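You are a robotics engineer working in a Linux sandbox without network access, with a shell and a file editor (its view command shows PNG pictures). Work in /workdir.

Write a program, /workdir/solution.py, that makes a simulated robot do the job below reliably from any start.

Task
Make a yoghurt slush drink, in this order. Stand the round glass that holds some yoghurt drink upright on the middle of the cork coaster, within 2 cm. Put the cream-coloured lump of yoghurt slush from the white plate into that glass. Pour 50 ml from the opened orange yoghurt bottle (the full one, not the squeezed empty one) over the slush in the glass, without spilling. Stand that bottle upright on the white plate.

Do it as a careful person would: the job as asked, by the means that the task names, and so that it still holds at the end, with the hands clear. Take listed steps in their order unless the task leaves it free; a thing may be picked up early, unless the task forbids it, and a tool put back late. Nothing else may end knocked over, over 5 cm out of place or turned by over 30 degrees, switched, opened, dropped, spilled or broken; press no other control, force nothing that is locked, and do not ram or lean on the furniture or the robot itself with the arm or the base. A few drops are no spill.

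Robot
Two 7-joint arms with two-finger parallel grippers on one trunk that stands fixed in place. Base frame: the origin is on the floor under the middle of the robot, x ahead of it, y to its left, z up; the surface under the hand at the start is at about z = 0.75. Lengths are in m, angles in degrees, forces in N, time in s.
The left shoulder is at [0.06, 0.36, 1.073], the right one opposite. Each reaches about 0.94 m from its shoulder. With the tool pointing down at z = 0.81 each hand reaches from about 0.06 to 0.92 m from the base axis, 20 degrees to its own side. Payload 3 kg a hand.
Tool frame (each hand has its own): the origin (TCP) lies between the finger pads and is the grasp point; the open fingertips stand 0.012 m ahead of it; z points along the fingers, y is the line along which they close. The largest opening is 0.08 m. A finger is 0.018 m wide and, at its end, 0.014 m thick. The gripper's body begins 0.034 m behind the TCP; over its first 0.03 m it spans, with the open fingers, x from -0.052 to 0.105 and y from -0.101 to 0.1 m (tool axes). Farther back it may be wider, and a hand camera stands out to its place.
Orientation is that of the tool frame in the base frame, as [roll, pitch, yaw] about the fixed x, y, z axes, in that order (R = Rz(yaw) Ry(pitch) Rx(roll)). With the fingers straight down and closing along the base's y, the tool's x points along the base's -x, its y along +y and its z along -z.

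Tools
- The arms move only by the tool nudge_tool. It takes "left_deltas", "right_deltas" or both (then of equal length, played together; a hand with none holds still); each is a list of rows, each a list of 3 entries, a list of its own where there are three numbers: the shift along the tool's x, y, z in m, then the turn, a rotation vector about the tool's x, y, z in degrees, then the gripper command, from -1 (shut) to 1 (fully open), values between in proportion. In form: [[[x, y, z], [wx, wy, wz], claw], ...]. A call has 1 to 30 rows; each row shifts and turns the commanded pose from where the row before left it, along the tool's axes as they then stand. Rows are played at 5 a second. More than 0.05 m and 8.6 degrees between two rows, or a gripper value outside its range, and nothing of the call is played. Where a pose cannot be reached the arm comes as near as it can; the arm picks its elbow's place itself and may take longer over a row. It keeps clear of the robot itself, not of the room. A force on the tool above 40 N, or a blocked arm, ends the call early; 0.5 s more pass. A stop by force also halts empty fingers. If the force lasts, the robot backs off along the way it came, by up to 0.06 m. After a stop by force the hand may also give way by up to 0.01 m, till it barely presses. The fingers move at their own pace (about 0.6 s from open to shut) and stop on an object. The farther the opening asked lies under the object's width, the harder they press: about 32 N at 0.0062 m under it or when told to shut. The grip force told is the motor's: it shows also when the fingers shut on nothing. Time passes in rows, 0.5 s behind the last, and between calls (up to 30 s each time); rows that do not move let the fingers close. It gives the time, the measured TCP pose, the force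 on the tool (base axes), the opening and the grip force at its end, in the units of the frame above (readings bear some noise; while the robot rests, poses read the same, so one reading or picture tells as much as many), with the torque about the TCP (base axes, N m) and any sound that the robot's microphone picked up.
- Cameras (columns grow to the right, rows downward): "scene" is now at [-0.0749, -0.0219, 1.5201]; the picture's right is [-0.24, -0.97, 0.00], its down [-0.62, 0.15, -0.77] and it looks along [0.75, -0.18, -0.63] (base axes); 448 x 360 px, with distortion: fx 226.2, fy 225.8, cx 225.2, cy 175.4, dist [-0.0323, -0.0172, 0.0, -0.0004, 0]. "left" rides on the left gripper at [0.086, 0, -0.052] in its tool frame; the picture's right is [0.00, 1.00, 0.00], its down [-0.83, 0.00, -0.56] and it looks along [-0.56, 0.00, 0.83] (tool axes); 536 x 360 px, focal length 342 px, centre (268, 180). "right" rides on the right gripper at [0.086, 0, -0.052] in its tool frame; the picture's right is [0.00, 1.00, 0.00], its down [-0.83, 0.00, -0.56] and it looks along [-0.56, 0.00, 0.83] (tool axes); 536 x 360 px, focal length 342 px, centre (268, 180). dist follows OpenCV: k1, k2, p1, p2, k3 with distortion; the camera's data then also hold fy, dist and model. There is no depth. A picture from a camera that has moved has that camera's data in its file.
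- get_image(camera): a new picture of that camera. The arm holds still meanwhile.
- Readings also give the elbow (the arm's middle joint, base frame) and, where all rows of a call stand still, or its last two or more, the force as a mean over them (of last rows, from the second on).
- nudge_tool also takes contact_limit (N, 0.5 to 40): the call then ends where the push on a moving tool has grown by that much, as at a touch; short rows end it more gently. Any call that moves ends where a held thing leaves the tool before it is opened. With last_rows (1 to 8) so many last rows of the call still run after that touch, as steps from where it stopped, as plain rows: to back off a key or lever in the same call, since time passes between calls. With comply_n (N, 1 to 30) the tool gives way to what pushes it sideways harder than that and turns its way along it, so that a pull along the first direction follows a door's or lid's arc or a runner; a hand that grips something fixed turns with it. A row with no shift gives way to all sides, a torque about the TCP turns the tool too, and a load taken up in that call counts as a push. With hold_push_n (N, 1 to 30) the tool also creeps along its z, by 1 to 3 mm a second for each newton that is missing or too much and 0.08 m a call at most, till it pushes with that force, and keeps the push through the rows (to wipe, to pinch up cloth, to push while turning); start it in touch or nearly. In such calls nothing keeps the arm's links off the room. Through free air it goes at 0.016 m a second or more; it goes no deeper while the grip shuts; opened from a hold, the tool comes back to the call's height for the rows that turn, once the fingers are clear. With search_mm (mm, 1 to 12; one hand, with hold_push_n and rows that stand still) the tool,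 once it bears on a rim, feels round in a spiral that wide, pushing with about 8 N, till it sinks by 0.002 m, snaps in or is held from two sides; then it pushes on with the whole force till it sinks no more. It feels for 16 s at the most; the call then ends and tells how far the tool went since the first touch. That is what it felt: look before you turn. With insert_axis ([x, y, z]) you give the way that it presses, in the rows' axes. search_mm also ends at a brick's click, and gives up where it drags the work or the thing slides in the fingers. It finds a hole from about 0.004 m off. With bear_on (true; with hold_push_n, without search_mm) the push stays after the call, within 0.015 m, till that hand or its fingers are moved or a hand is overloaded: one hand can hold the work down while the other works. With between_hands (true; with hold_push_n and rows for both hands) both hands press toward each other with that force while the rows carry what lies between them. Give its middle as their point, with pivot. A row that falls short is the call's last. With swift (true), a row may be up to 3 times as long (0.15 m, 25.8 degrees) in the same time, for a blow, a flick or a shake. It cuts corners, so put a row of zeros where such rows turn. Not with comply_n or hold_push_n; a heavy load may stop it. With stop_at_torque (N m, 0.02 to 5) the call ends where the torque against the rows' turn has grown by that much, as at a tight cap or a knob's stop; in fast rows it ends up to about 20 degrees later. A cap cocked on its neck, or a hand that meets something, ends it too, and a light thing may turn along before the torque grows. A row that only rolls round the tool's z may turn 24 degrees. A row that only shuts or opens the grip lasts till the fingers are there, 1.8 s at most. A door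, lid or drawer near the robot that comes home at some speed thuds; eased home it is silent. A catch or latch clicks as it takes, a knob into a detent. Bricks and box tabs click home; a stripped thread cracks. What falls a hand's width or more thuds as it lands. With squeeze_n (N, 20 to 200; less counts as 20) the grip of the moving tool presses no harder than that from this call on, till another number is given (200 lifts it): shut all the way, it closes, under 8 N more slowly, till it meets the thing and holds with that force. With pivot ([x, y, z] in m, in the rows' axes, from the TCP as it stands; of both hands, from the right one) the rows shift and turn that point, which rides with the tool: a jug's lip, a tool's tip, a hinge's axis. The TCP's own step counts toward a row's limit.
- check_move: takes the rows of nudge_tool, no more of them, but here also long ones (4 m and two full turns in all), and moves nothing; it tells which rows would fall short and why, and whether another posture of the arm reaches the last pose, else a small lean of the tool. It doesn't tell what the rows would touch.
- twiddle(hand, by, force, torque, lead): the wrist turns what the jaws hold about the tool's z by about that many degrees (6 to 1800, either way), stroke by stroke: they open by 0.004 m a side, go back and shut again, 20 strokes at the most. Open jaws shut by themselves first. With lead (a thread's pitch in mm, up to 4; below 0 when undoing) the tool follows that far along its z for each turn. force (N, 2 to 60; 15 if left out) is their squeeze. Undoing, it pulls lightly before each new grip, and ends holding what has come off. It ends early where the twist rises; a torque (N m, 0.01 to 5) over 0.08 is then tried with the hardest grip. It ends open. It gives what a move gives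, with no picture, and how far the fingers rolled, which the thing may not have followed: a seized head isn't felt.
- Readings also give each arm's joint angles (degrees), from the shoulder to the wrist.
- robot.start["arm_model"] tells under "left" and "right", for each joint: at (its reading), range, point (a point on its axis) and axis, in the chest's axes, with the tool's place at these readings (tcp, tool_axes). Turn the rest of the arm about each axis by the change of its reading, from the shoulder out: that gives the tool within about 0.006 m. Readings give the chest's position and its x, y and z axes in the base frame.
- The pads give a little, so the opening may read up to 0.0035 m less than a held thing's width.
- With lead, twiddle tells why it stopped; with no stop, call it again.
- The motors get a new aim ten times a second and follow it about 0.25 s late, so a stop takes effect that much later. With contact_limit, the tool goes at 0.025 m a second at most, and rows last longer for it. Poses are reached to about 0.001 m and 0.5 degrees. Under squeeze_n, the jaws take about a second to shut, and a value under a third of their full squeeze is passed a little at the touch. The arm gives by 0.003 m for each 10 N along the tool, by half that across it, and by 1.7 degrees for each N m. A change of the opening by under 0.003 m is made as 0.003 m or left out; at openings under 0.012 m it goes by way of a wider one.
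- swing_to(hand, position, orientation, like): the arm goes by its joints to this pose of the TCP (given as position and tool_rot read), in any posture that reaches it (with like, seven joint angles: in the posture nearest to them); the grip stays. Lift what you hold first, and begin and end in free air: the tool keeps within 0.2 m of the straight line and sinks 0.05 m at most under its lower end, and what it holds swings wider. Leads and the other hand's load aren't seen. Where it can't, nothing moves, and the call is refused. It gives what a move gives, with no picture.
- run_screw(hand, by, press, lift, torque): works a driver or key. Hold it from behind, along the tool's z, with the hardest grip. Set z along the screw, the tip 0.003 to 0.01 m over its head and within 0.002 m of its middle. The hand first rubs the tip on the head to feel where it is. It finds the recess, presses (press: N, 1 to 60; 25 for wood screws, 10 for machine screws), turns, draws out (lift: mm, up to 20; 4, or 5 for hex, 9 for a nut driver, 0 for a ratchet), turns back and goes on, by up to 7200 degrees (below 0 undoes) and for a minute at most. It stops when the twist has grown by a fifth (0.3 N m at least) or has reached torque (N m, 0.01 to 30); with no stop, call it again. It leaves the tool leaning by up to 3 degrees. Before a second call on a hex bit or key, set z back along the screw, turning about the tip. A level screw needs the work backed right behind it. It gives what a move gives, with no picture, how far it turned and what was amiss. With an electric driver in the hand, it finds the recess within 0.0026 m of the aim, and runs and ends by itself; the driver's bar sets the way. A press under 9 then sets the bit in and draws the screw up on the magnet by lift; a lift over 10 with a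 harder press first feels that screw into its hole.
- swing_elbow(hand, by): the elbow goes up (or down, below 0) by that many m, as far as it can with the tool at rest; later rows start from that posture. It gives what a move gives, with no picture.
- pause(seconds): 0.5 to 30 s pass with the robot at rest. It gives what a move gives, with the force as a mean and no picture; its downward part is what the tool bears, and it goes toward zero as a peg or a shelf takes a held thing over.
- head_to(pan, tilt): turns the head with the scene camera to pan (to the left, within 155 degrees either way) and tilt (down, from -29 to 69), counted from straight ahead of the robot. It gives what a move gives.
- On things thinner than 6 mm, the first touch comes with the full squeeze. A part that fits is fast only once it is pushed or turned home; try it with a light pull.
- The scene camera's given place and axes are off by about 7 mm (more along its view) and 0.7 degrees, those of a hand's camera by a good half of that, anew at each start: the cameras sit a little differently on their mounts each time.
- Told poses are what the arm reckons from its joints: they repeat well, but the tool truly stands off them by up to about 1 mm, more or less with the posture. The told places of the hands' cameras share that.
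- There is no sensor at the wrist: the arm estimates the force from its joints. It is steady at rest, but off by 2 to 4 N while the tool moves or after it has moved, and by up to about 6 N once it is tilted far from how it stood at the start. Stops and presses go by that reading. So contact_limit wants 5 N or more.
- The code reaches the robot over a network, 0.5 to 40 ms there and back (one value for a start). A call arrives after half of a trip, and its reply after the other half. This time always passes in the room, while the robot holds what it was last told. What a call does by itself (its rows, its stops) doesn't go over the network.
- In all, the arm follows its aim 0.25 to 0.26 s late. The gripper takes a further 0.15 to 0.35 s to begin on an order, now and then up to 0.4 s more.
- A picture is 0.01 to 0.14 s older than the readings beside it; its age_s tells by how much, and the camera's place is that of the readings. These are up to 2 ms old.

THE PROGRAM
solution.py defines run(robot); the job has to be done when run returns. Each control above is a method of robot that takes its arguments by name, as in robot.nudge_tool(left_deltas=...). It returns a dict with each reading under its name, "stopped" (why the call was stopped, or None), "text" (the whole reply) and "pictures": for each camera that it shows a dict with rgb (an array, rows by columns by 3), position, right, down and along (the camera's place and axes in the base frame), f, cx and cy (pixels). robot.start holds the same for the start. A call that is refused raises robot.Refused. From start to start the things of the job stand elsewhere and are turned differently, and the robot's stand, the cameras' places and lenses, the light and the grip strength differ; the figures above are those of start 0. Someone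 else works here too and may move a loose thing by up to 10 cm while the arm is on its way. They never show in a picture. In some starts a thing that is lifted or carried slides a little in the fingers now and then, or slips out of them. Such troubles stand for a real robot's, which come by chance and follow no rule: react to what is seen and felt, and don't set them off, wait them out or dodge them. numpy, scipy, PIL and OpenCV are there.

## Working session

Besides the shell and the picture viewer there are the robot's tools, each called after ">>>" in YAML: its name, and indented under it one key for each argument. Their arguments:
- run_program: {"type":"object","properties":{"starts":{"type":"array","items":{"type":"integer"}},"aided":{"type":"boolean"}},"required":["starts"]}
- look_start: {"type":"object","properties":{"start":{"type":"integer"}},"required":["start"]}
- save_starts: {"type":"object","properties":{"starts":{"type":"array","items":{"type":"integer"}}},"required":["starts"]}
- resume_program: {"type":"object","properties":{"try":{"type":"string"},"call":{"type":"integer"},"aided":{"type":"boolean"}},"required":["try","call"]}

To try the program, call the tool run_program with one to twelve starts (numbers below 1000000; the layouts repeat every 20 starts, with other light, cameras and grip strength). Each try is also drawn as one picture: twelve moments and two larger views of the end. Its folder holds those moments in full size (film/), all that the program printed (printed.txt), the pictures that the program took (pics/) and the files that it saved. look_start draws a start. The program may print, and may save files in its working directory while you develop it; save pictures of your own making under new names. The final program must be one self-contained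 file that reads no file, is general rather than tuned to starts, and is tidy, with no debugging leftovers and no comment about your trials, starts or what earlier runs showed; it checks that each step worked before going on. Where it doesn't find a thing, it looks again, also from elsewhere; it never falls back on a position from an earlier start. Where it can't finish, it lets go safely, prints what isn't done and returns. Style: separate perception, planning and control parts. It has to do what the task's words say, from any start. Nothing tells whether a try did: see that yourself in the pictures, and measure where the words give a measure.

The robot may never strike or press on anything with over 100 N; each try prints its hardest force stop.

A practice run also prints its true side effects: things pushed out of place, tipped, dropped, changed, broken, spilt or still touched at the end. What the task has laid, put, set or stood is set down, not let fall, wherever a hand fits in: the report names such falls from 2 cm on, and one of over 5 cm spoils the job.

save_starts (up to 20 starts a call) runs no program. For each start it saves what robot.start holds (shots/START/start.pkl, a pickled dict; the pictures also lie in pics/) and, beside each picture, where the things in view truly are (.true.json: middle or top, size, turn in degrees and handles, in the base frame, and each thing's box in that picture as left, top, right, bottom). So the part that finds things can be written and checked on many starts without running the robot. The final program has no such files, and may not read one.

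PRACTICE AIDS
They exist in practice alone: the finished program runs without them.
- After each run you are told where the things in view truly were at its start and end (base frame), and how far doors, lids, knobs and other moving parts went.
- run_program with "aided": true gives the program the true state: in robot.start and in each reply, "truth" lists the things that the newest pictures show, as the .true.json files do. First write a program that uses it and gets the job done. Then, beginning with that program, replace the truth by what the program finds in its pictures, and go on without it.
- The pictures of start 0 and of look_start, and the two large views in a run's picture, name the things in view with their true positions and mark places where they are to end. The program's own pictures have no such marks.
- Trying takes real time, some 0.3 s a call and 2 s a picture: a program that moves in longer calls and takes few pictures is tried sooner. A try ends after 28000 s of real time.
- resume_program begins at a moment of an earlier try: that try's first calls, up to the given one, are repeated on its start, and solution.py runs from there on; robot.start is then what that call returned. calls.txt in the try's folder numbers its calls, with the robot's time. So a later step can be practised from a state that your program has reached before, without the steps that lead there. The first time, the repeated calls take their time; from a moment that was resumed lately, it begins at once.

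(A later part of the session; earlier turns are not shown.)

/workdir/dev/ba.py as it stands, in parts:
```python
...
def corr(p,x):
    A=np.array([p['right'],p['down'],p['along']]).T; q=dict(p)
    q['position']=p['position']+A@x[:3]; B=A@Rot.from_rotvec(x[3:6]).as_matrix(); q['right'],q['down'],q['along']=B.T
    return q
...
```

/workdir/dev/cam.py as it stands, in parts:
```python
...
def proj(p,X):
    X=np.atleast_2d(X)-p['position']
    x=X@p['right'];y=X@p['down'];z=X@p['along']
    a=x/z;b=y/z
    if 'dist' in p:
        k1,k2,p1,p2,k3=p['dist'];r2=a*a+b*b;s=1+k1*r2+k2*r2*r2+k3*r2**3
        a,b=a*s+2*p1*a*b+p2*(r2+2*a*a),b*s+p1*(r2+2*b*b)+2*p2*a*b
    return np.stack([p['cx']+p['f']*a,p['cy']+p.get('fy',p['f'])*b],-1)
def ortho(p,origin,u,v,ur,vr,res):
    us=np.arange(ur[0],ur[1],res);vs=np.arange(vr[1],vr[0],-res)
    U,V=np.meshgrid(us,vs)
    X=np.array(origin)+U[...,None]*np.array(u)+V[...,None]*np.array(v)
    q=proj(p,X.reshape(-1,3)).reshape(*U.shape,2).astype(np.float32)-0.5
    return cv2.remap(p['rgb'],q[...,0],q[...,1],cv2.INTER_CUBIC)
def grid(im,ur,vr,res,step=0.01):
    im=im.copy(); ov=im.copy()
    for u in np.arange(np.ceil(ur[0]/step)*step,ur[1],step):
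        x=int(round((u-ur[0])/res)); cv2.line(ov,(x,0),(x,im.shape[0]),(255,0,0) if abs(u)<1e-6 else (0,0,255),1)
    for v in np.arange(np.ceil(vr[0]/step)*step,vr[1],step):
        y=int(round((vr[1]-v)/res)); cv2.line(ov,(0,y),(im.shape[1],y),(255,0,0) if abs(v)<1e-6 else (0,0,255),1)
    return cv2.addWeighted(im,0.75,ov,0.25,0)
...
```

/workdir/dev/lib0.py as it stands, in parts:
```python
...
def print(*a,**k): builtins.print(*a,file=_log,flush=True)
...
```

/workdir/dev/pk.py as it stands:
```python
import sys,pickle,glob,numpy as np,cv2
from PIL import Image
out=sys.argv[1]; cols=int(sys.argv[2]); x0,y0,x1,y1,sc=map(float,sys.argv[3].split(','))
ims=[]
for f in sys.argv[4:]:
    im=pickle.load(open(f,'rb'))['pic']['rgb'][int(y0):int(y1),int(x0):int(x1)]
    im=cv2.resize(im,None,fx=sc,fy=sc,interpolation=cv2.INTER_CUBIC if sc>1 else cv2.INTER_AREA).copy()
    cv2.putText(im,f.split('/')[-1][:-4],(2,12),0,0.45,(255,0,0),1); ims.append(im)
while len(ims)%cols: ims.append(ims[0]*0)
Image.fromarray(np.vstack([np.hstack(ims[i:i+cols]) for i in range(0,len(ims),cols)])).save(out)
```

View /workdir/pics/a.png

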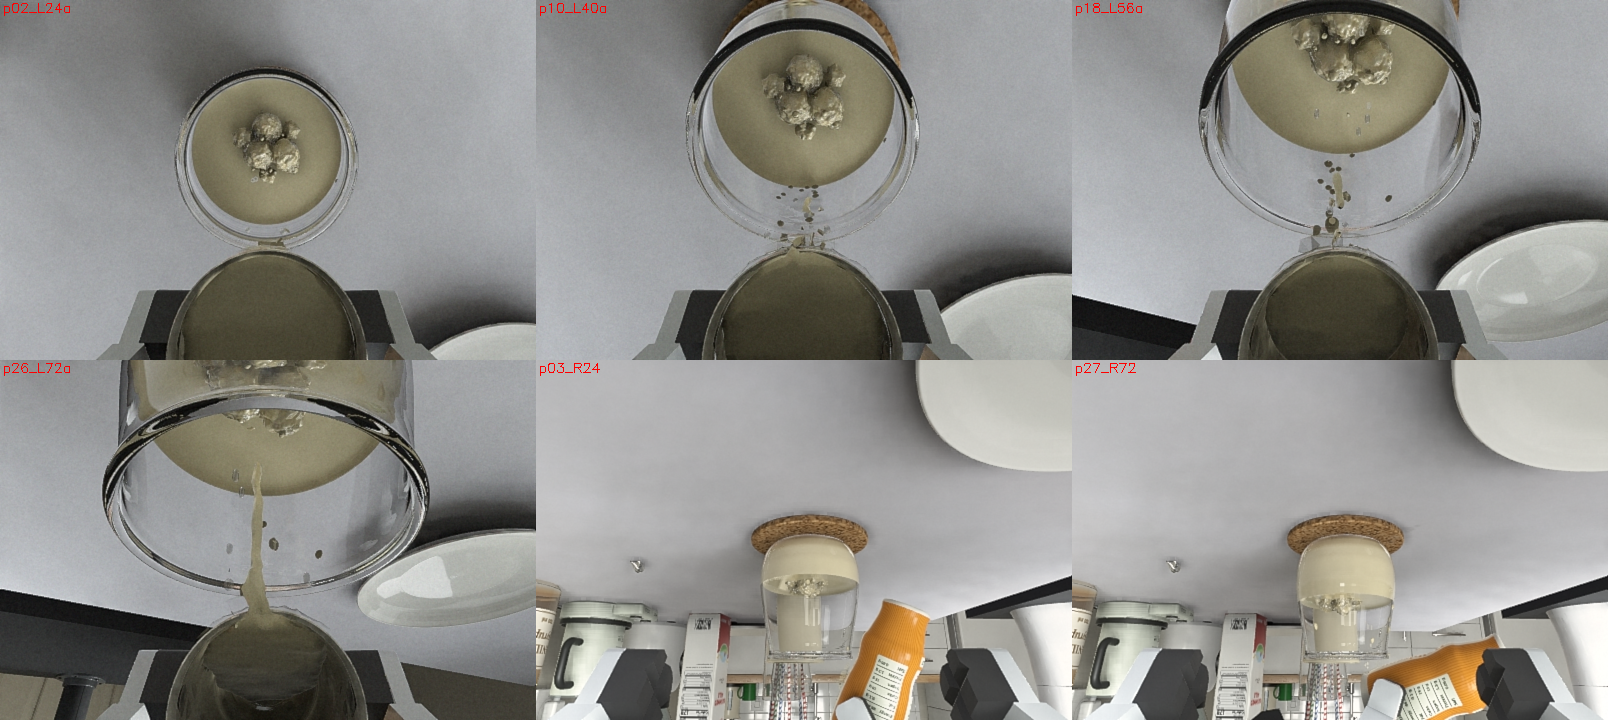

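```bash
cd /workdir; ls runs/007_start0/pics | head -8; cat runs/007_start0/pics/*right.json | head -c 700; echo; head -5 runs/007_start0/calls.txt | cut -c1-200
cat > dev/f2.py <<'E'
import sys;sys.path.insert(0,'/workdir/dev')
from ba import *
cal=pickle.load(open('dev/cal.pkl','rb'))
rows=[]
for d,side in (('007_start0','L'),('007_start13','L'),('007_start22','R')):
    D=[pickle.load(open(f,'rb')) for f in sorted(glob.glob(f'runs/{d}/p*_sv{side}.pkl')+glob.glob(f'runs/{d}/p*_cal{side}.pkl'))]
    m=np.median([x['pic']['rgb'] for x in D],0).astype(np.uint8)
    p=dict(D[0]['pic']); h='left' if side=='L' else 'right'; R=Rot.from_euler('xyz',D[0]['read'][h+'_tool_rot'],degrees=True).as_matrix(); o=np.array(D[0]['read'][h+'_position'])
    for k in('right','down','along'): p[k]=R.T@p[k]
    p['position']=R.T@(p['position']-o); p['rgb']=(255*(m/255.)**0.6).astype(np.uint8)
    print(d,side,p['position'].round(4)*1000,p['along']*100,p['f'],p['cx'],p['cy'],D[0]['read'][h+'_grip_width'])
    p=corr(p,cal[d,side]); r=[]
    for s in(-1,1):
        ur=(0.030,0.066);vr=(-0.010,0.020)
        r.append(grid(ortho(p,[0.00875,0,0],[0,s,0],[0,0,1],ur,vr,0.00008),ur,vr,0.00008,0.005))
    rows.append(np.hstack(r))
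Image.fromarray(np.vstack(rows)).save('pics/a.png')
E
python dev/f2.py
```

```text
000_left.json
000_left.png
000_right.json
000_right.png
000_scene.json
000_scene.png
002_left.json
002_left.png
{"position": [0.4781, -0.329, 1.1363], "right": [0.0002, 1.0, 0.002], "down": [0.8276, -0.0012, 0.5613], "along": [0.5613, 0.0016, -0.8276], "f": 342.5, "cx": 268.0, "cy": 180.0, "age_s": 0.099}{"position": [0.3553, -0.121, 1.2766], "right": [-0.0041, 1.0, -0.0016], "down": [0.9613, 0.0044, 0.2758], "along": [0.2758, -0.0004, -0.9613], "f": 342.5, "cx": 268.0, "cy": 180.0, "age_s": 0.093}{"position": [0.3533, -0.178, 1.2768], "right": [0.0046, 1.0, 0.0065], "down": [0.9605, -0.0062, 0.2781], "along": [0.2781, 0.005, -0.9605], "f": 342.5, "cx": 268.0, "cy": 180.0, "age_s": 0.112}{"position": [0.2951, -0.1801, 1.276], "right": [-0.004, 1.0, -0.0004], "down": [0.9604, 0.0039, 0.2788], "along": 
1 3.5 s nudge_tool
2 3.5 s get_image
3 3.5 s get_image
4 5.2 s nudge_tool
5 5.2 s get_imageTraceback (most recent call last):
  File "/workdir/dev/f2.py", line 8, in <module>
    p=dict(D[0]['pic']); h='left' if side=='L' else 'right'; R=Rot.from_euler('xyz',D[0]['read'][h+'_tool_rot'],degrees=True).as_matrix(); o=np.array(D[0]['read'][h+'_position'])
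                                                                                    ~~~~~~~~~~~~^^^^^^^^^^^^^^^
KeyError: 'left_tool_rot'
```

View /workdir/pics/a.png

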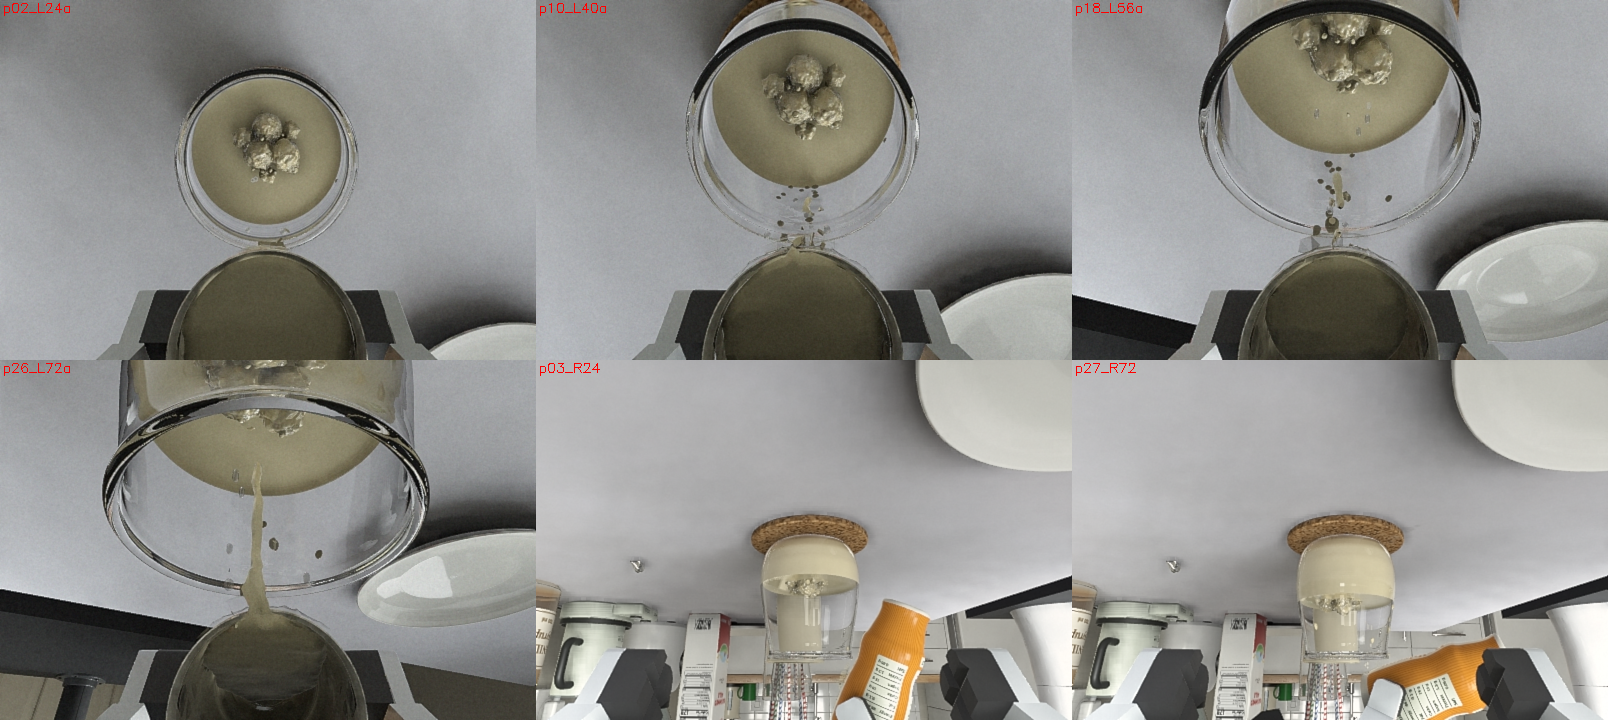

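```bash
cd /workdir; python - <<'E'
import re
s=open('dev/f2.py').read()
s=s.replace("p=dict(D[0]['pic']); h='left' if side=='L' else 'right';","h='left' if side=='L' else 'right'; st=pickle.load(open(f'runs/{d}/start.pkl','rb')); p=dict(st['pictures'][h]); print(list(D[0]['read']));").replace("D[0]['read'][h","st[h")
open('dev/f2.py','w').write(s)
E
python dev/f2.py
```

```text
['stopped', 'text', 'taken', 'truth']
007_start0 L [ 86.9   0.4 -51.7] [-56.21   0.2   82.7 ] 342.5 268.0 180.0 0.0802
['stopped', 'text', 'taken', 'truth']
007_start13 L [ 87.1   0.3 -51.3] [-56.18  -0.11  82.73] 342.5 268.0 180.0 0.0801
['stopped', 'text', 'taken', 'truth']
007_start22 R [ 85.6  -0.3 -52.3] [-56.36  -0.18  82.6 ] 342.5 268.0 180.0 0.08
```

View /workdir/pics/a.png

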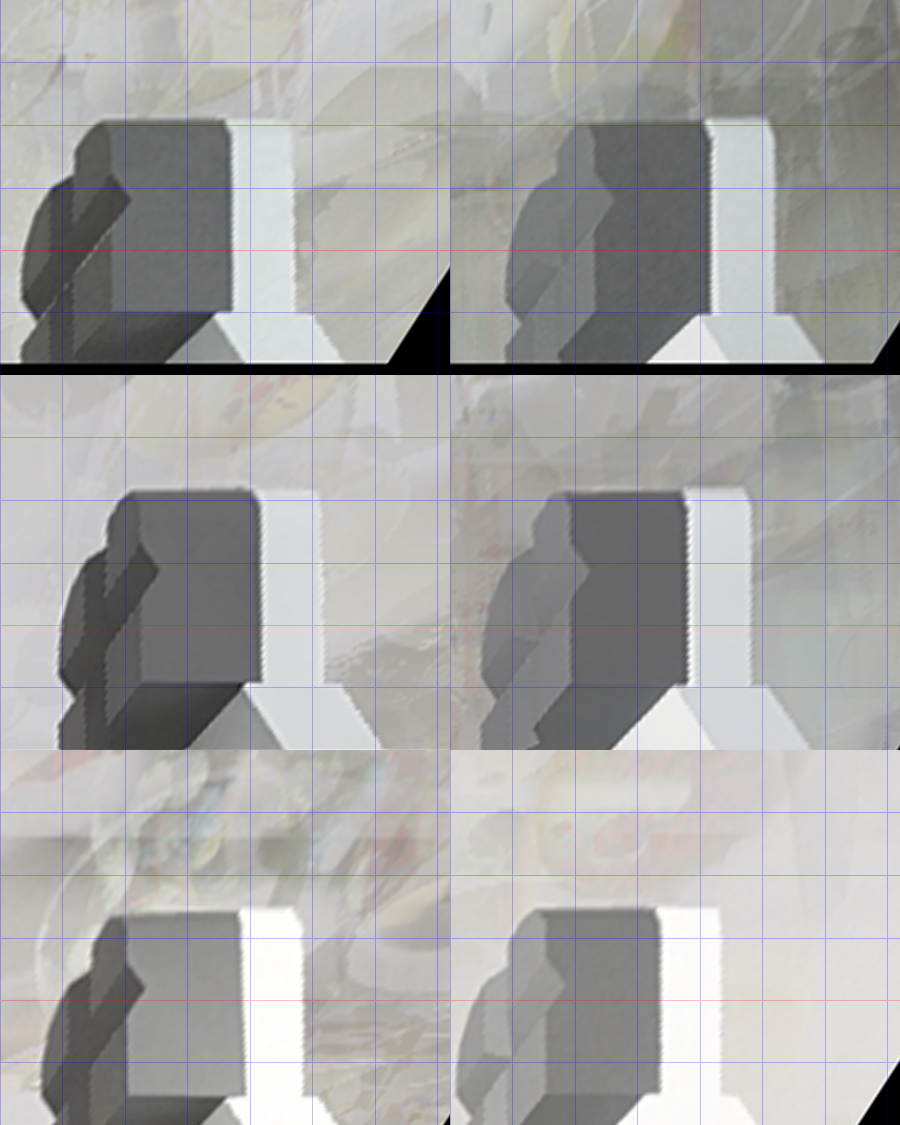

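```bash
cd /workdir; cat > dev/f3.py <<'E'
import sys;sys.path.insert(0,'/workdir/dev')
from ba import *
import itertools
cal=pickle.load(open('dev/cal.pkl','rb'))
def model(w):
    A=[];B=[]
    for s in(-1,1):
        for z in np.linspace(-0.004,0.009,14): A.append([0.009,s*(w/2+0.0095),z]);B.append([0,s,0])
        for y in np.linspace(0.001,0.008,14): A.append([0.009,s*(w/2+y),0.0106]);B.append([0,0,1])
    return np.array(A),np.array(B)
def fingers(p,g,w):
    A,B=model(w); x=np.zeros(6)
    def sc(x,d):
        q=corr(p,x); u=proj(q,np.vstack([A+d*B,A-d*B])); v=map_coordinates(g,[u[:,1]-.5,u[:,0]-.5],order=1,mode='nearest'); c=v[:len(A)]-v[len(A):]
        return np.tanh(c/1.0).mean()
    t=np.array(list(itertools.product(np.arange(-.012,.0121,.002),repeat=3)))
    x[:3]=t[np.argmax([sc(np.r_[a,0,0,0],0.0015) for a in t])]
    from scipy.optimize import minimize
    for d in(0.001,0.0004):
        r=minimize(lambda y:-sc(np.r_[y[:3]/1e3,0,0,y[3]/200],d),np.r_[x[:3]*1e3,x[5]*200],method='Nelder-Mead',options={'initial_simplex':np.r_[x[:3]*1e3,x[5]*200]+np.vstack([np.zeros(4),np.eye(4)*d*1e3]),'xatol':.01,'fatol':1e-6})
        x=np.r_[r.x[:3]/1e3,0,0,r.x[3]/200]
    return x,-r.fun
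out={}
for d in ['007_start0','007_start7','007_start13','007_start22']:
  for side in 'LR':
    D=[pickle.load(open(f,'rb')) for f in sorted(glob.glob(f'runs/{d}/p*_sv{side}.pkl'))]
    g=np.log(np.mean([x['pic']['rgb'] for x in D],0).mean(2)+10)
    h='left' if side=='L' else 'right'; st=pickle.load(open(f'runs/{d}/start.pkl','rb')); p=dict(st['pictures'][h]); R=Rot.from_euler('xyz',st[h+'_tool_rot'],degrees=True).as_matrix(); o=np.array(st[h+'_position'])
    for k in('right','down','along'): p[k]=R.T@p[k]
    p['position']=R.T@(p['position']-o); told=p['position']*1e3
    p['position']=np.array([0.086,0,-0.052]); a=np.radians(34.2); p['right']=np.array([0,1.,0]);p['along']=np.array([-np.sin(a),0,np.cos(a)]);p['down']=np.array([-np.cos(a),0,-np.sin(a)])
    x,s=fingers(p,g,0.08); c=cal[d,side]; eq=c[:3]+0.095*np.array([c[4],-c[3],0]); out[d,side]=x
    print(d,side,told,'finger',x[:3]*1e3,'roll %.2f s %.2f'%(np.degrees(x[5]),s),'BAeq',eq*1e3,'%.2f'%np.degrees(c[5]),'diff',(x[:3]-eq)*1e3, len(glob.glob(f'runs/{d}/p*_cal{side}.pkl')))
pickle.dump(out,open('dev/calf.pkl','wb'))
E
python dev/f3.py
```

```text
007_start0 L [ 86.89   0.4  -51.75] finger [ 0.28 -2.28 -0.34] roll -0.06 s 0.67 BAeq [ 1.04 -1.12 -0.06] 0.03 diff [-0.76 -1.16 -0.28] 7
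007_start0 R [ 85.9   0.3 -52.3] finger [-0.64 -0.77  2.47] roll -0.00 s 0.50 BAeq [-0.57 -0.06  2.28] -0.13 diff [-0.07 -0.71  0.18] 7
007_start7 L [ 87.1  -0.3 -51.4] finger [0.76 0.02 1.2 ] roll 0.59 s 0.38 BAeq [-0.81  0.5   0.32] 0.05 diff [ 1.57 -0.47  0.88] 7
007_start7 R [ 86.8    0.45 -52.3 ] finger [-0.23 -0.94  3.21] roll 0.18 s 0.46 BAeq [-0.19  0.3   2.94] 0.23 diff [-0.05 -1.25  0.26] 6
007_start13 L [ 87.1   0.3 -51.3] finger [-1.29 -4.88 -7.86] roll -0.18 s 0.73 BAeq [-2.34 -3.67 -8.56] -0.02 diff [ 1.05 -1.21  0.7 ] 7
007_start13 R [ 86.3   0.2 -52.3] finger [-4.72 -4.31 -1.17] roll -0.18 s 0.55 BAeq [-4.73 -3.66 -1.38] -0.26 diff [ 0.01 -0.64  0.21] 7
007_start22 L [ 86.1    0.66 -51.  ] finger [ 2.14 -3.33  3.09] roll -0.41 s 0.68 BAeq [ 1.74 -2.33  3.02] -0.26 diff [ 0.39 -1.    0.07] 7
007_start22 R [ 85.62  -0.29 -52.3 ] finger [-0.15  0.7  -3.72] roll 0.00 s 0.54 BAeq [-1.25  3.01 -3.64] -0.16 diff [ 1.1  -2.31 -0.08] 6
```

```bash
cd /workdir; cat > dev/f4.py <<'E'
import sys;sys.path.insert(0,'/workdir/dev')
from ba import *
import re
for d in ['007_start0','007_start13','007_start22']:
    L=[l for l in open(f'runs/{d}/log.txt') if l.startswith('both')][:9]
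    D=[pickle.load(open(f,'rb'))['pic'] for f in sorted(glob.glob(f'runs/{d}/p*_svL.pkl'))]
    a=np.radians(34.2); M=np.array([[0,1.,0],[-np.cos(a),0,-np.sin(a)],[-np.sin(a),0,np.cos(a)]])
    print(d,[ (((np.array([p['right'],p['down'],p['along']]).T@M).T@(p['position']-np.array(eval(re.findall(r'\[.*?\]',l)[0]))))*1e3).round(1).tolist() for l,p in zip(L,D)])
for s in range(8):
    st=pickle.load(open(f'shots/{s}/start.pkl','rb'))
    for h in('left','right'):
        p=st['pictures'][h]; R=Rot.from_euler('xyz',st[h+'_tool_rot'],degrees=True).as_matrix()
        print(s,h,R.T@(p['position']-np.array(st[h+'_position']))*1e3,R.T@p['along']*100,R.T@p['right']*100,p['f'],end=' | ')
    print()
E
python dev/f4.py; python -c "
import pickle;st=pickle.load(open('/workdir/shots/13/start.pkl','rb'));print(st['text'][:1500]); print(list(st))"
```

```text
007_start0 [[86.5, 0.3, -51.5], [86.9, 0.6, -51.2], [86.8, 0.8, -51.3], [86.7, 0.7, -51.2], [86.7, 0.7, -51.2], [87.1, 0.7, -51.3], [87.1, 0.5, -51.3], [86.9, 0.8, -51.5], [86.6, 0.4, -51.4]]
007_start13 [[86.7, 0.1, -51.3], [87.0, 0.0, -51.3], [86.7, -0.1, -51.3], [86.6, 0.1, -51.3], [86.8, 0.0, -51.5], [87.1, 0.2, -51.5], [86.9, 0.1, -51.5], [86.9, -0.1, -51.2], [87.0, -0.4, -51.6]]
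007_start22 [[86.0, 0.4, -51.5], [85.9, 0.5, -51.7], [86.1, 0.5, -51.6], [86.2, 0.2, -51.5], [86.4, 0.8, -51.7], [86.0, 0.4, -51.3], [86.1, 0.7, -51.6], [86.0, 0.3, -51.4], [85.8, 0.7, -51.7]]
0 left [ 86.89   0.4  -51.75] [-56.21   0.2   82.7 ] [ -0.02 100.    -0.25] 342.5 | 0 right [ 85.9   0.3 -52.3] [-56.13   0.16  82.76] [ -0.02 100.    -0.2 ] 342.5 | 
1 left [ 86.29  -0.15 -51.75] [-56.27  -0.02  82.66] [ -0.04 100.    -0.  ] 342.5 | 1 right [ 86.71  -0.15 -52.35] [-56.25  -0.01  82.69] [  0.09 100.     0.07] 342.5 | 
2 left [ 86.7   0.5 -51.7] [-56.18  -0.1   82.72] [ -0.07 100.     0.08] 342.5 | 2 right [ 86.09   0.6  -51.75] [-56.28  -0.1   82.66] [ -0.06 100.     0.08] 342.5 | 
3 left [ 85.41  -0.05 -51.35] [-56.17   0.04  82.74] [  0.07 100.    -0.  ] 342.5 | 3 right [ 86.59  -0.4  -52.15] [-56.16   0.12  82.73] [ -0.02 100.    -0.15] 342.5 | 
4 left [ 87.   -0.3 -51.6] [-56.23  -0.01  82.69] [ -0.03 100.    -0.02] 342.5 | 4 right [ 86.4   0.4 -52.3] [-56.19   0.03  82.72] [ -0.06 100.    -0.08] 342.5 | 
5 left [ 86.1  -0.6 -51.7] [-56.16   0.08  82.75] [  0.07 100.    -0.05] 342.5 | 5 right [ 87.1  -0.2 -52.1] [-56.2    0.07  82.71] [  0.03 100.    -0.07] 342.5 | 
6 left [ 86.9   0.4 -51.4] [-56.19   0.14  82.73] [  0.02 100.    -0.15] 342.5 | 6 right [ 85.9   0.4 -52.1] [-56.14   0.12  82.76] [  0.06 100.    -0.09] 342.5 | 
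7 left [ 87.1  -0.3 -51.4] [-56.23  -0.19  82.69] [ -0.06 100.     0.19] 342.5 | 7 right [ 86.8    0.45 -52.3 ] [-56.29   0.02  82.65] [  0.06 100.     0.01] 342.5 | 
time_s: 0.0
left_position: [0.6549, 0.2449, 1.1759]
left_tool_rot: [180.0, 0.0, 180.0]
left_ft_force: [0.0, 0.0, 0.0]
left_ft_torque: [0.0, 0.0, 0.0]
left_grip_width: 0.0801
left_grasp_force: 0.0
left_joint angles: [5.3, 8.0, 6.1, 93.0, -0.9, 79.1, 11.5]
left_elbow: [0.1842, 0.3399, 1.3751]
right_position: [0.5766, -0.295, 1.1531]
right_tool_rot: [-180.0, 0.0, 180.0]
right_ft_force: [0.0, 0.0, 0.0]
right_ft_torque: [0.0, 0.0, 0.0]
right_grip_width: 0.0801
right_grasp_force: 0.1
right_joint angles: [4.5, -7.3, 2.6, 114.8, 0.3, 72.5, 6.9]
right_elbow: [0.1009, -0.3529, 1.3969]
chest position: [0.0001, -0.0, 1.0728]
chest axes: [[1.0, 0.0, 0.0], [0.0, 1.0, 0.0], [0.0, 0.0, 1.0]]
head pan, tilt: [0.0, 42.3]
['stopped', 'text', 'time_s', 'left_position', 'left_tool_rot', 'left_ft_force', 'left_ft_torque', 'left_grip_width', 'left_grasp_force', 'left_joint angles', 'left_elbow', 'right_position', 'right_tool_rot', 'right_ft_force', 'right_ft_torque', 'right_grip_width', 'right_grasp_force', 'right_joint angles', 'right_elbow', 'chest position', 'chest axes', 'head pan, tilt', 'pictures', 'arm_model']
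```

```bash
cd /workdir; cat > dev/f5.py <<'E'
import sys;sys.path.insert(0,'/workdir/dev')
from ba import *
ims=[]
for d in sorted(glob.glob('runs/007*')+glob.glob('runs/006*')):
  for side in 'LR':
    D=[pickle.load(open(f,'rb')) for f in sorted(glob.glob(f'{d}/p*_sv{side}.pkl'))]
    m=np.mean([x['pic']['rgb'] for x in D],0).astype(np.uint8)[265:]
    ims.append(np.hstack([m[:,10:180],m[:,356:526]]))
Image.fromarray(np.vstack([np.hstack(ims[i:i+4]) for i in range(0,len(ims),4)])).save('pics/a.png')
E
python dev/f5.py
```

```text
(no output)
```

View /workdir/pics/a.png

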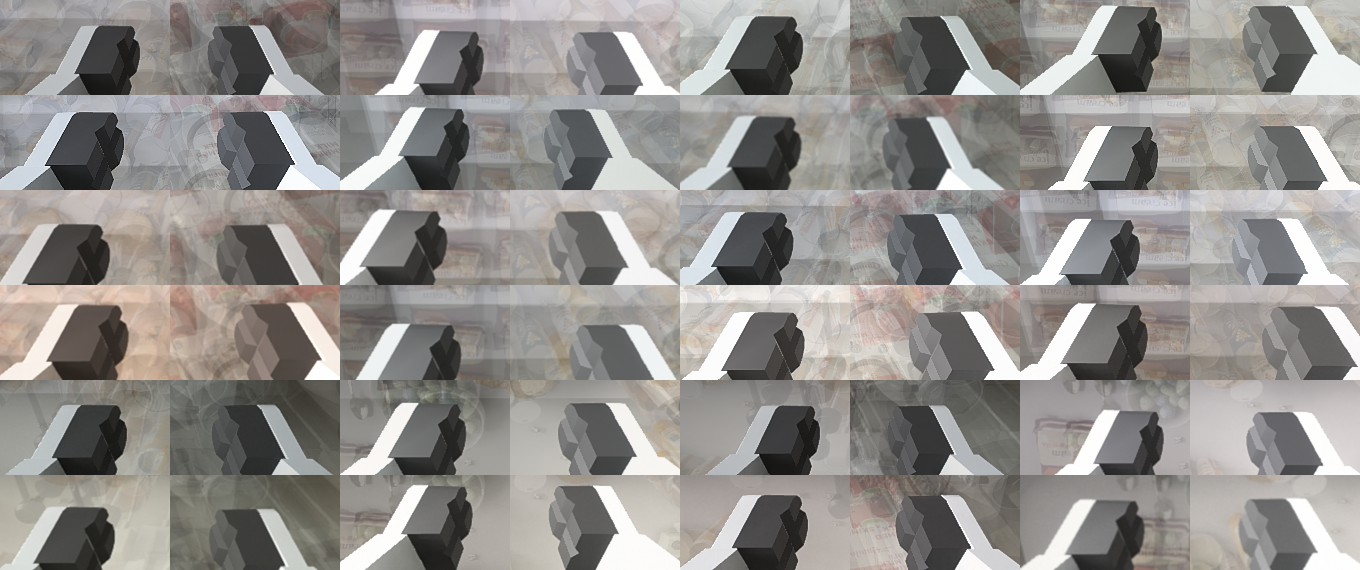

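```bash
cd /workdir; cat > dev/st1.py <<'E'
import sys;sys.path.insert(0,'/workdir/dev')
from ba import *
names=None; rows=[]
def ring(r,z,n=24): a=np.linspace(0,2*np.pi,n,endpoint=False); return np.c_[r*np.cos(a),r*np.sin(a),np.full(n,z)]
for d in sorted(glob.glob('runs/007*')+glob.glob('runs/006*')):
  st=pickle.load(open(d+'/start.pkl','rb')); T={t['name']:t for t in st['truth']}
  if names is None: names=list(T); print(names)
  row=[]
  for side in 'LR':
    D=[pickle.load(open(f,'rb')) for f in sorted(glob.glob(f'{d}/p*_sv{side}.pkl'))]
    for x in D: T.update({t['name']:t for t in x['truth']})
    A=np.log(np.vstack([x['pic']['rgb'][:270:4,::4].reshape(-1,3) for x in D])+3.); g=np.exp(np.median(A-A.mean(1,keepdims=True),0))
    line=f'{d[5:]:12s}{side} g{g}'
    for key,z,r in(('coaster',.006,.025),('lump',.035,.015),('round',.021,.015),('opened',.097,.01)):
        t=[v for k,v in T.items() if key in k][0]; c=np.r_[t['centre'][:2],0.75]; vals=[];best=None
        for x in D:
            p=x['pic']; u=proj(p,c+ring(r,z))
            if u.min()<25 or u[:,0].max()>510 or u[:,1].max()>255: continue
            im=(p['rgb']+3.)/g; v=im[u[:,1].astype(int),u[:,0].astype(int)].mean(0); vals.append([(v[0]-v[2])/v.sum(),(v[0]-v[1])/(v[0]-v[2]+1e-6)])
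            m=proj(p,c+[0,0,z*.6])[0]; best=cv2.resize(cv2.getRectSubPix(np.clip(im,0,255).astype(np.uint8),(90,90),tuple(map(float,m))),(180,180),interpolation=cv2.INTER_CUBIC)
        line+=f' {key} '+(str(np.median(vals,0)) if vals else '-')
        row.append(best if best is not None else np.zeros((180,180,3),np.uint8))
    print(line)
  rows.append(np.hstack(row))
Image.fromarray(np.vstack(rows[:8])).save('pics/a.png')
E
python dev/st1.py 2>&1 | tail -32
```

```text
['round glass', 'coaster', 'lump of yoghurt slush', 'opened yoghurt bottle', 'side plate', 'syrup pump', 'lid', 'green ice cream ball', 'blue ice cream ball', 'frother lid', 'small bowl']
006_start13 L g[1.   0.99 1.02] coaster [0.2  0.44] lump [0.08 0.21] round [0.07 0.2 ] opened [0.09 0.21]
006_start13 R g[1.   0.98 1.02] coaster [0.2  0.44] lump [0.08 0.21] round [0.08 0.2 ] opened -
006_start17 L g[0.99 1.   1.01] coaster [0.2  0.43] lump - round [0.08 0.2 ] opened [0.09 0.2 ]
006_start17 R g[1. 1. 1.] coaster [0.2  0.44] lump [0.09 0.21] round [0.08 0.21] opened [0.09 0.2 ]
006_start18 L g[0.97 0.99 1.05] coaster - lump [0.08 0.22] round [0.08 0.2 ] opened [0.09 0.2 ]
006_start18 R g[0.97 1.   1.03] coaster - lump [0.08 0.21] round [0.07 0.2 ] opened [0.09 0.2 ]
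006_start2  L g[0.99 1.   1.02] coaster [0.2  0.44] lump - round [0.08 0.21] opened [0.09 0.19]
006_start2  R g[1.   1.   1.01] coaster [0.21 0.44] lump [0.08 0.21] round [0.08 0.21] opened [0.09 0.21]
006_start3  L g[1.03 0.99 0.98] coaster [0.2  0.43] lump [0.09 0.22] round [0.08 0.2 ] opened [0.09 0.2 ]
006_start3  R g[1.01 0.99 1.  ] coaster [0.2  0.44] lump [0.08 0.2 ] round [0.08 0.2 ] opened [0.08 0.19]
006_start5  L g[0.97 0.99 1.04] coaster [0.2  0.44] lump [0.08 0.21] round [0.08 0.21] opened [0.09 0.19]
006_start5  R g[0.98 0.99 1.03] coaster [0.19 0.44] lump [0.08 0.2 ] round [0.08 0.2 ] opened [0.09 0.2 ]
006_start6  L g[1.1  0.98 0.93] coaster [0.2  0.44] lump [0.07 0.18] round [ 0.05 -0.21] opened [0.1  0.22]
006_start6  R g[0.99 1.   1.01] coaster [0.2  0.44] lump [0.08 0.21] round [0.08 0.2 ] opened [0.1  0.23]
006_start9  L g[1. 1. 1.] coaster [0.2  0.48] lump [0.06 0.23] round [0.06 0.1 ] opened [0.1 0.3]
006_start9  R g[1.02 0.99 1.  ] coaster [0.21 0.45] lump [0.08 0.2 ] round [0.08 0.2 ] opened -
007_start0  L g[1. 1. 1.] coaster [0.2  0.45] lump - round [0.07 0.19] opened [0.09 0.2 ]
007_start0  R g[1. 1. 1.] coaster [0.2  0.44] lump [0.08 0.22] round [0.08 0.2 ] opened -
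007_start13 L g[1.   0.99 1.01] coaster - lump - round [0.07 0.19] opened [0.09 0.2 ]
007_start13 R g[1.   0.98 1.02] coaster [0.2  0.44] lump [0.08 0.21] round [0.08 0.2 ] opened -
007_start22 L g[1.02 1.   0.98] coaster [0.2  0.44] lump - round [0.08 0.21] opened [0.09 0.2 ]
007_start22 R g[1.01 1.   0.99] coaster [0.2  0.44] lump [0.08 0.21] round [0.08 0.21] opened [0.09 0.19]
007_start7  L g[1.01 0.98 1.  ] coaster [0.2  0.45] lump - round [0.07 0.23] opened [0.09 0.21]
007_start7  R g[1.   0.99 1.01] coaster [0.21 0.44] lump [0.08 0.21] round [0.08 0.21] opened [0.09 0.2 ]
```

View /workdir/pics/a.png

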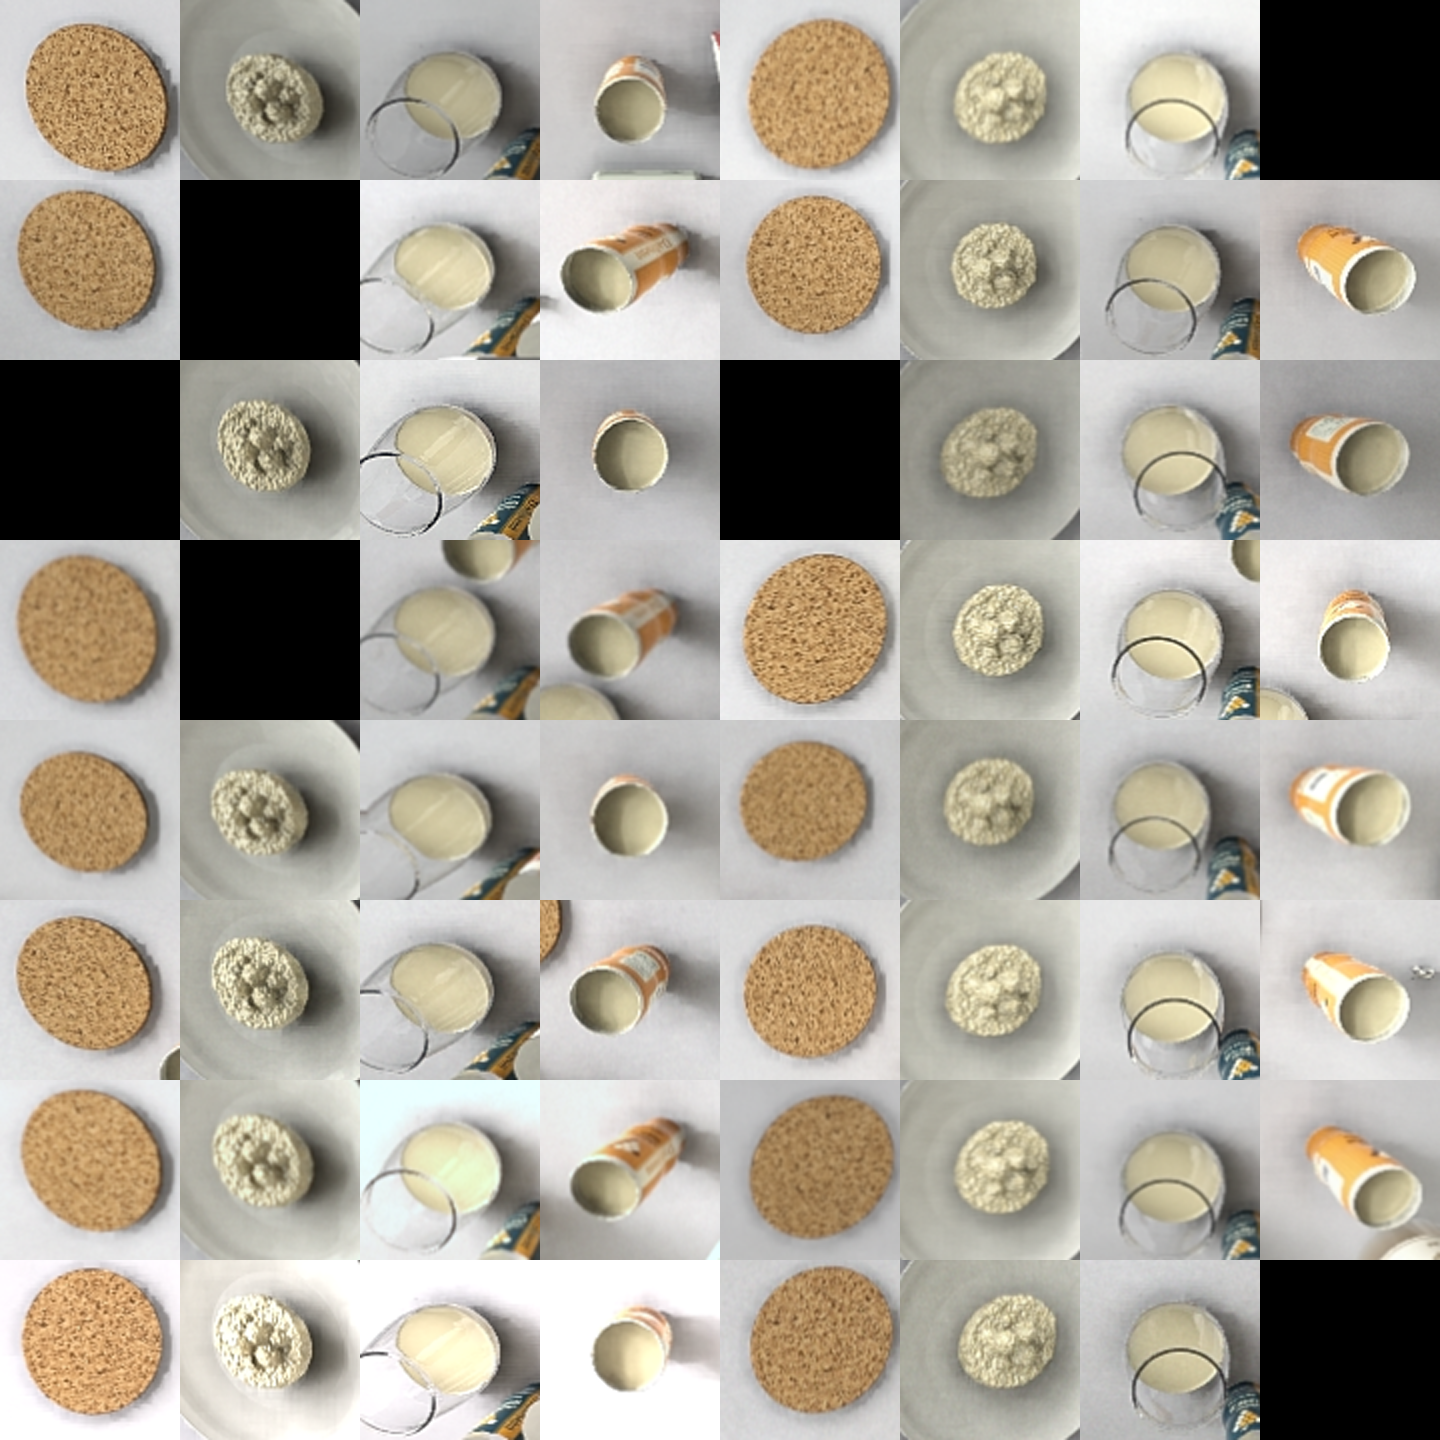

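```bash
cd /workdir; ls runs/006_start6 | grep -v sv | tr '\n' ' '; python dev/pk.py pics/b.png 4 0,0,536,360,0.75 runs/006_start6/p*_glass*.pkl runs/006_start6/p*_overc*.pkl runs/006_start6/p*_placed.pkl runs/006_start6/p*_lump*.pkl runs/006_start6/p*_done.pkl runs/004_start0/p0[1-5]*.pkl
```

```text
calls.txt film film.png p19_scene.pkl p20_glass0.16.pkl p21_glass0.09.pkl p22_glass0.04.pkl p23_glassheld.pkl p24_overcoaster.pkl p25_overcoaster.pkl p26_overcoaster.pkl p27_placed.pkl p28_lump0.17.pkl p29_lump0.1.pkl p30_lump0.05.pkl p31_lumpheld.pkl p32_lumpover.pkl p33_lumpin.pkl p34_done.pkl pics printed.txt solution.py start.pkl 
```

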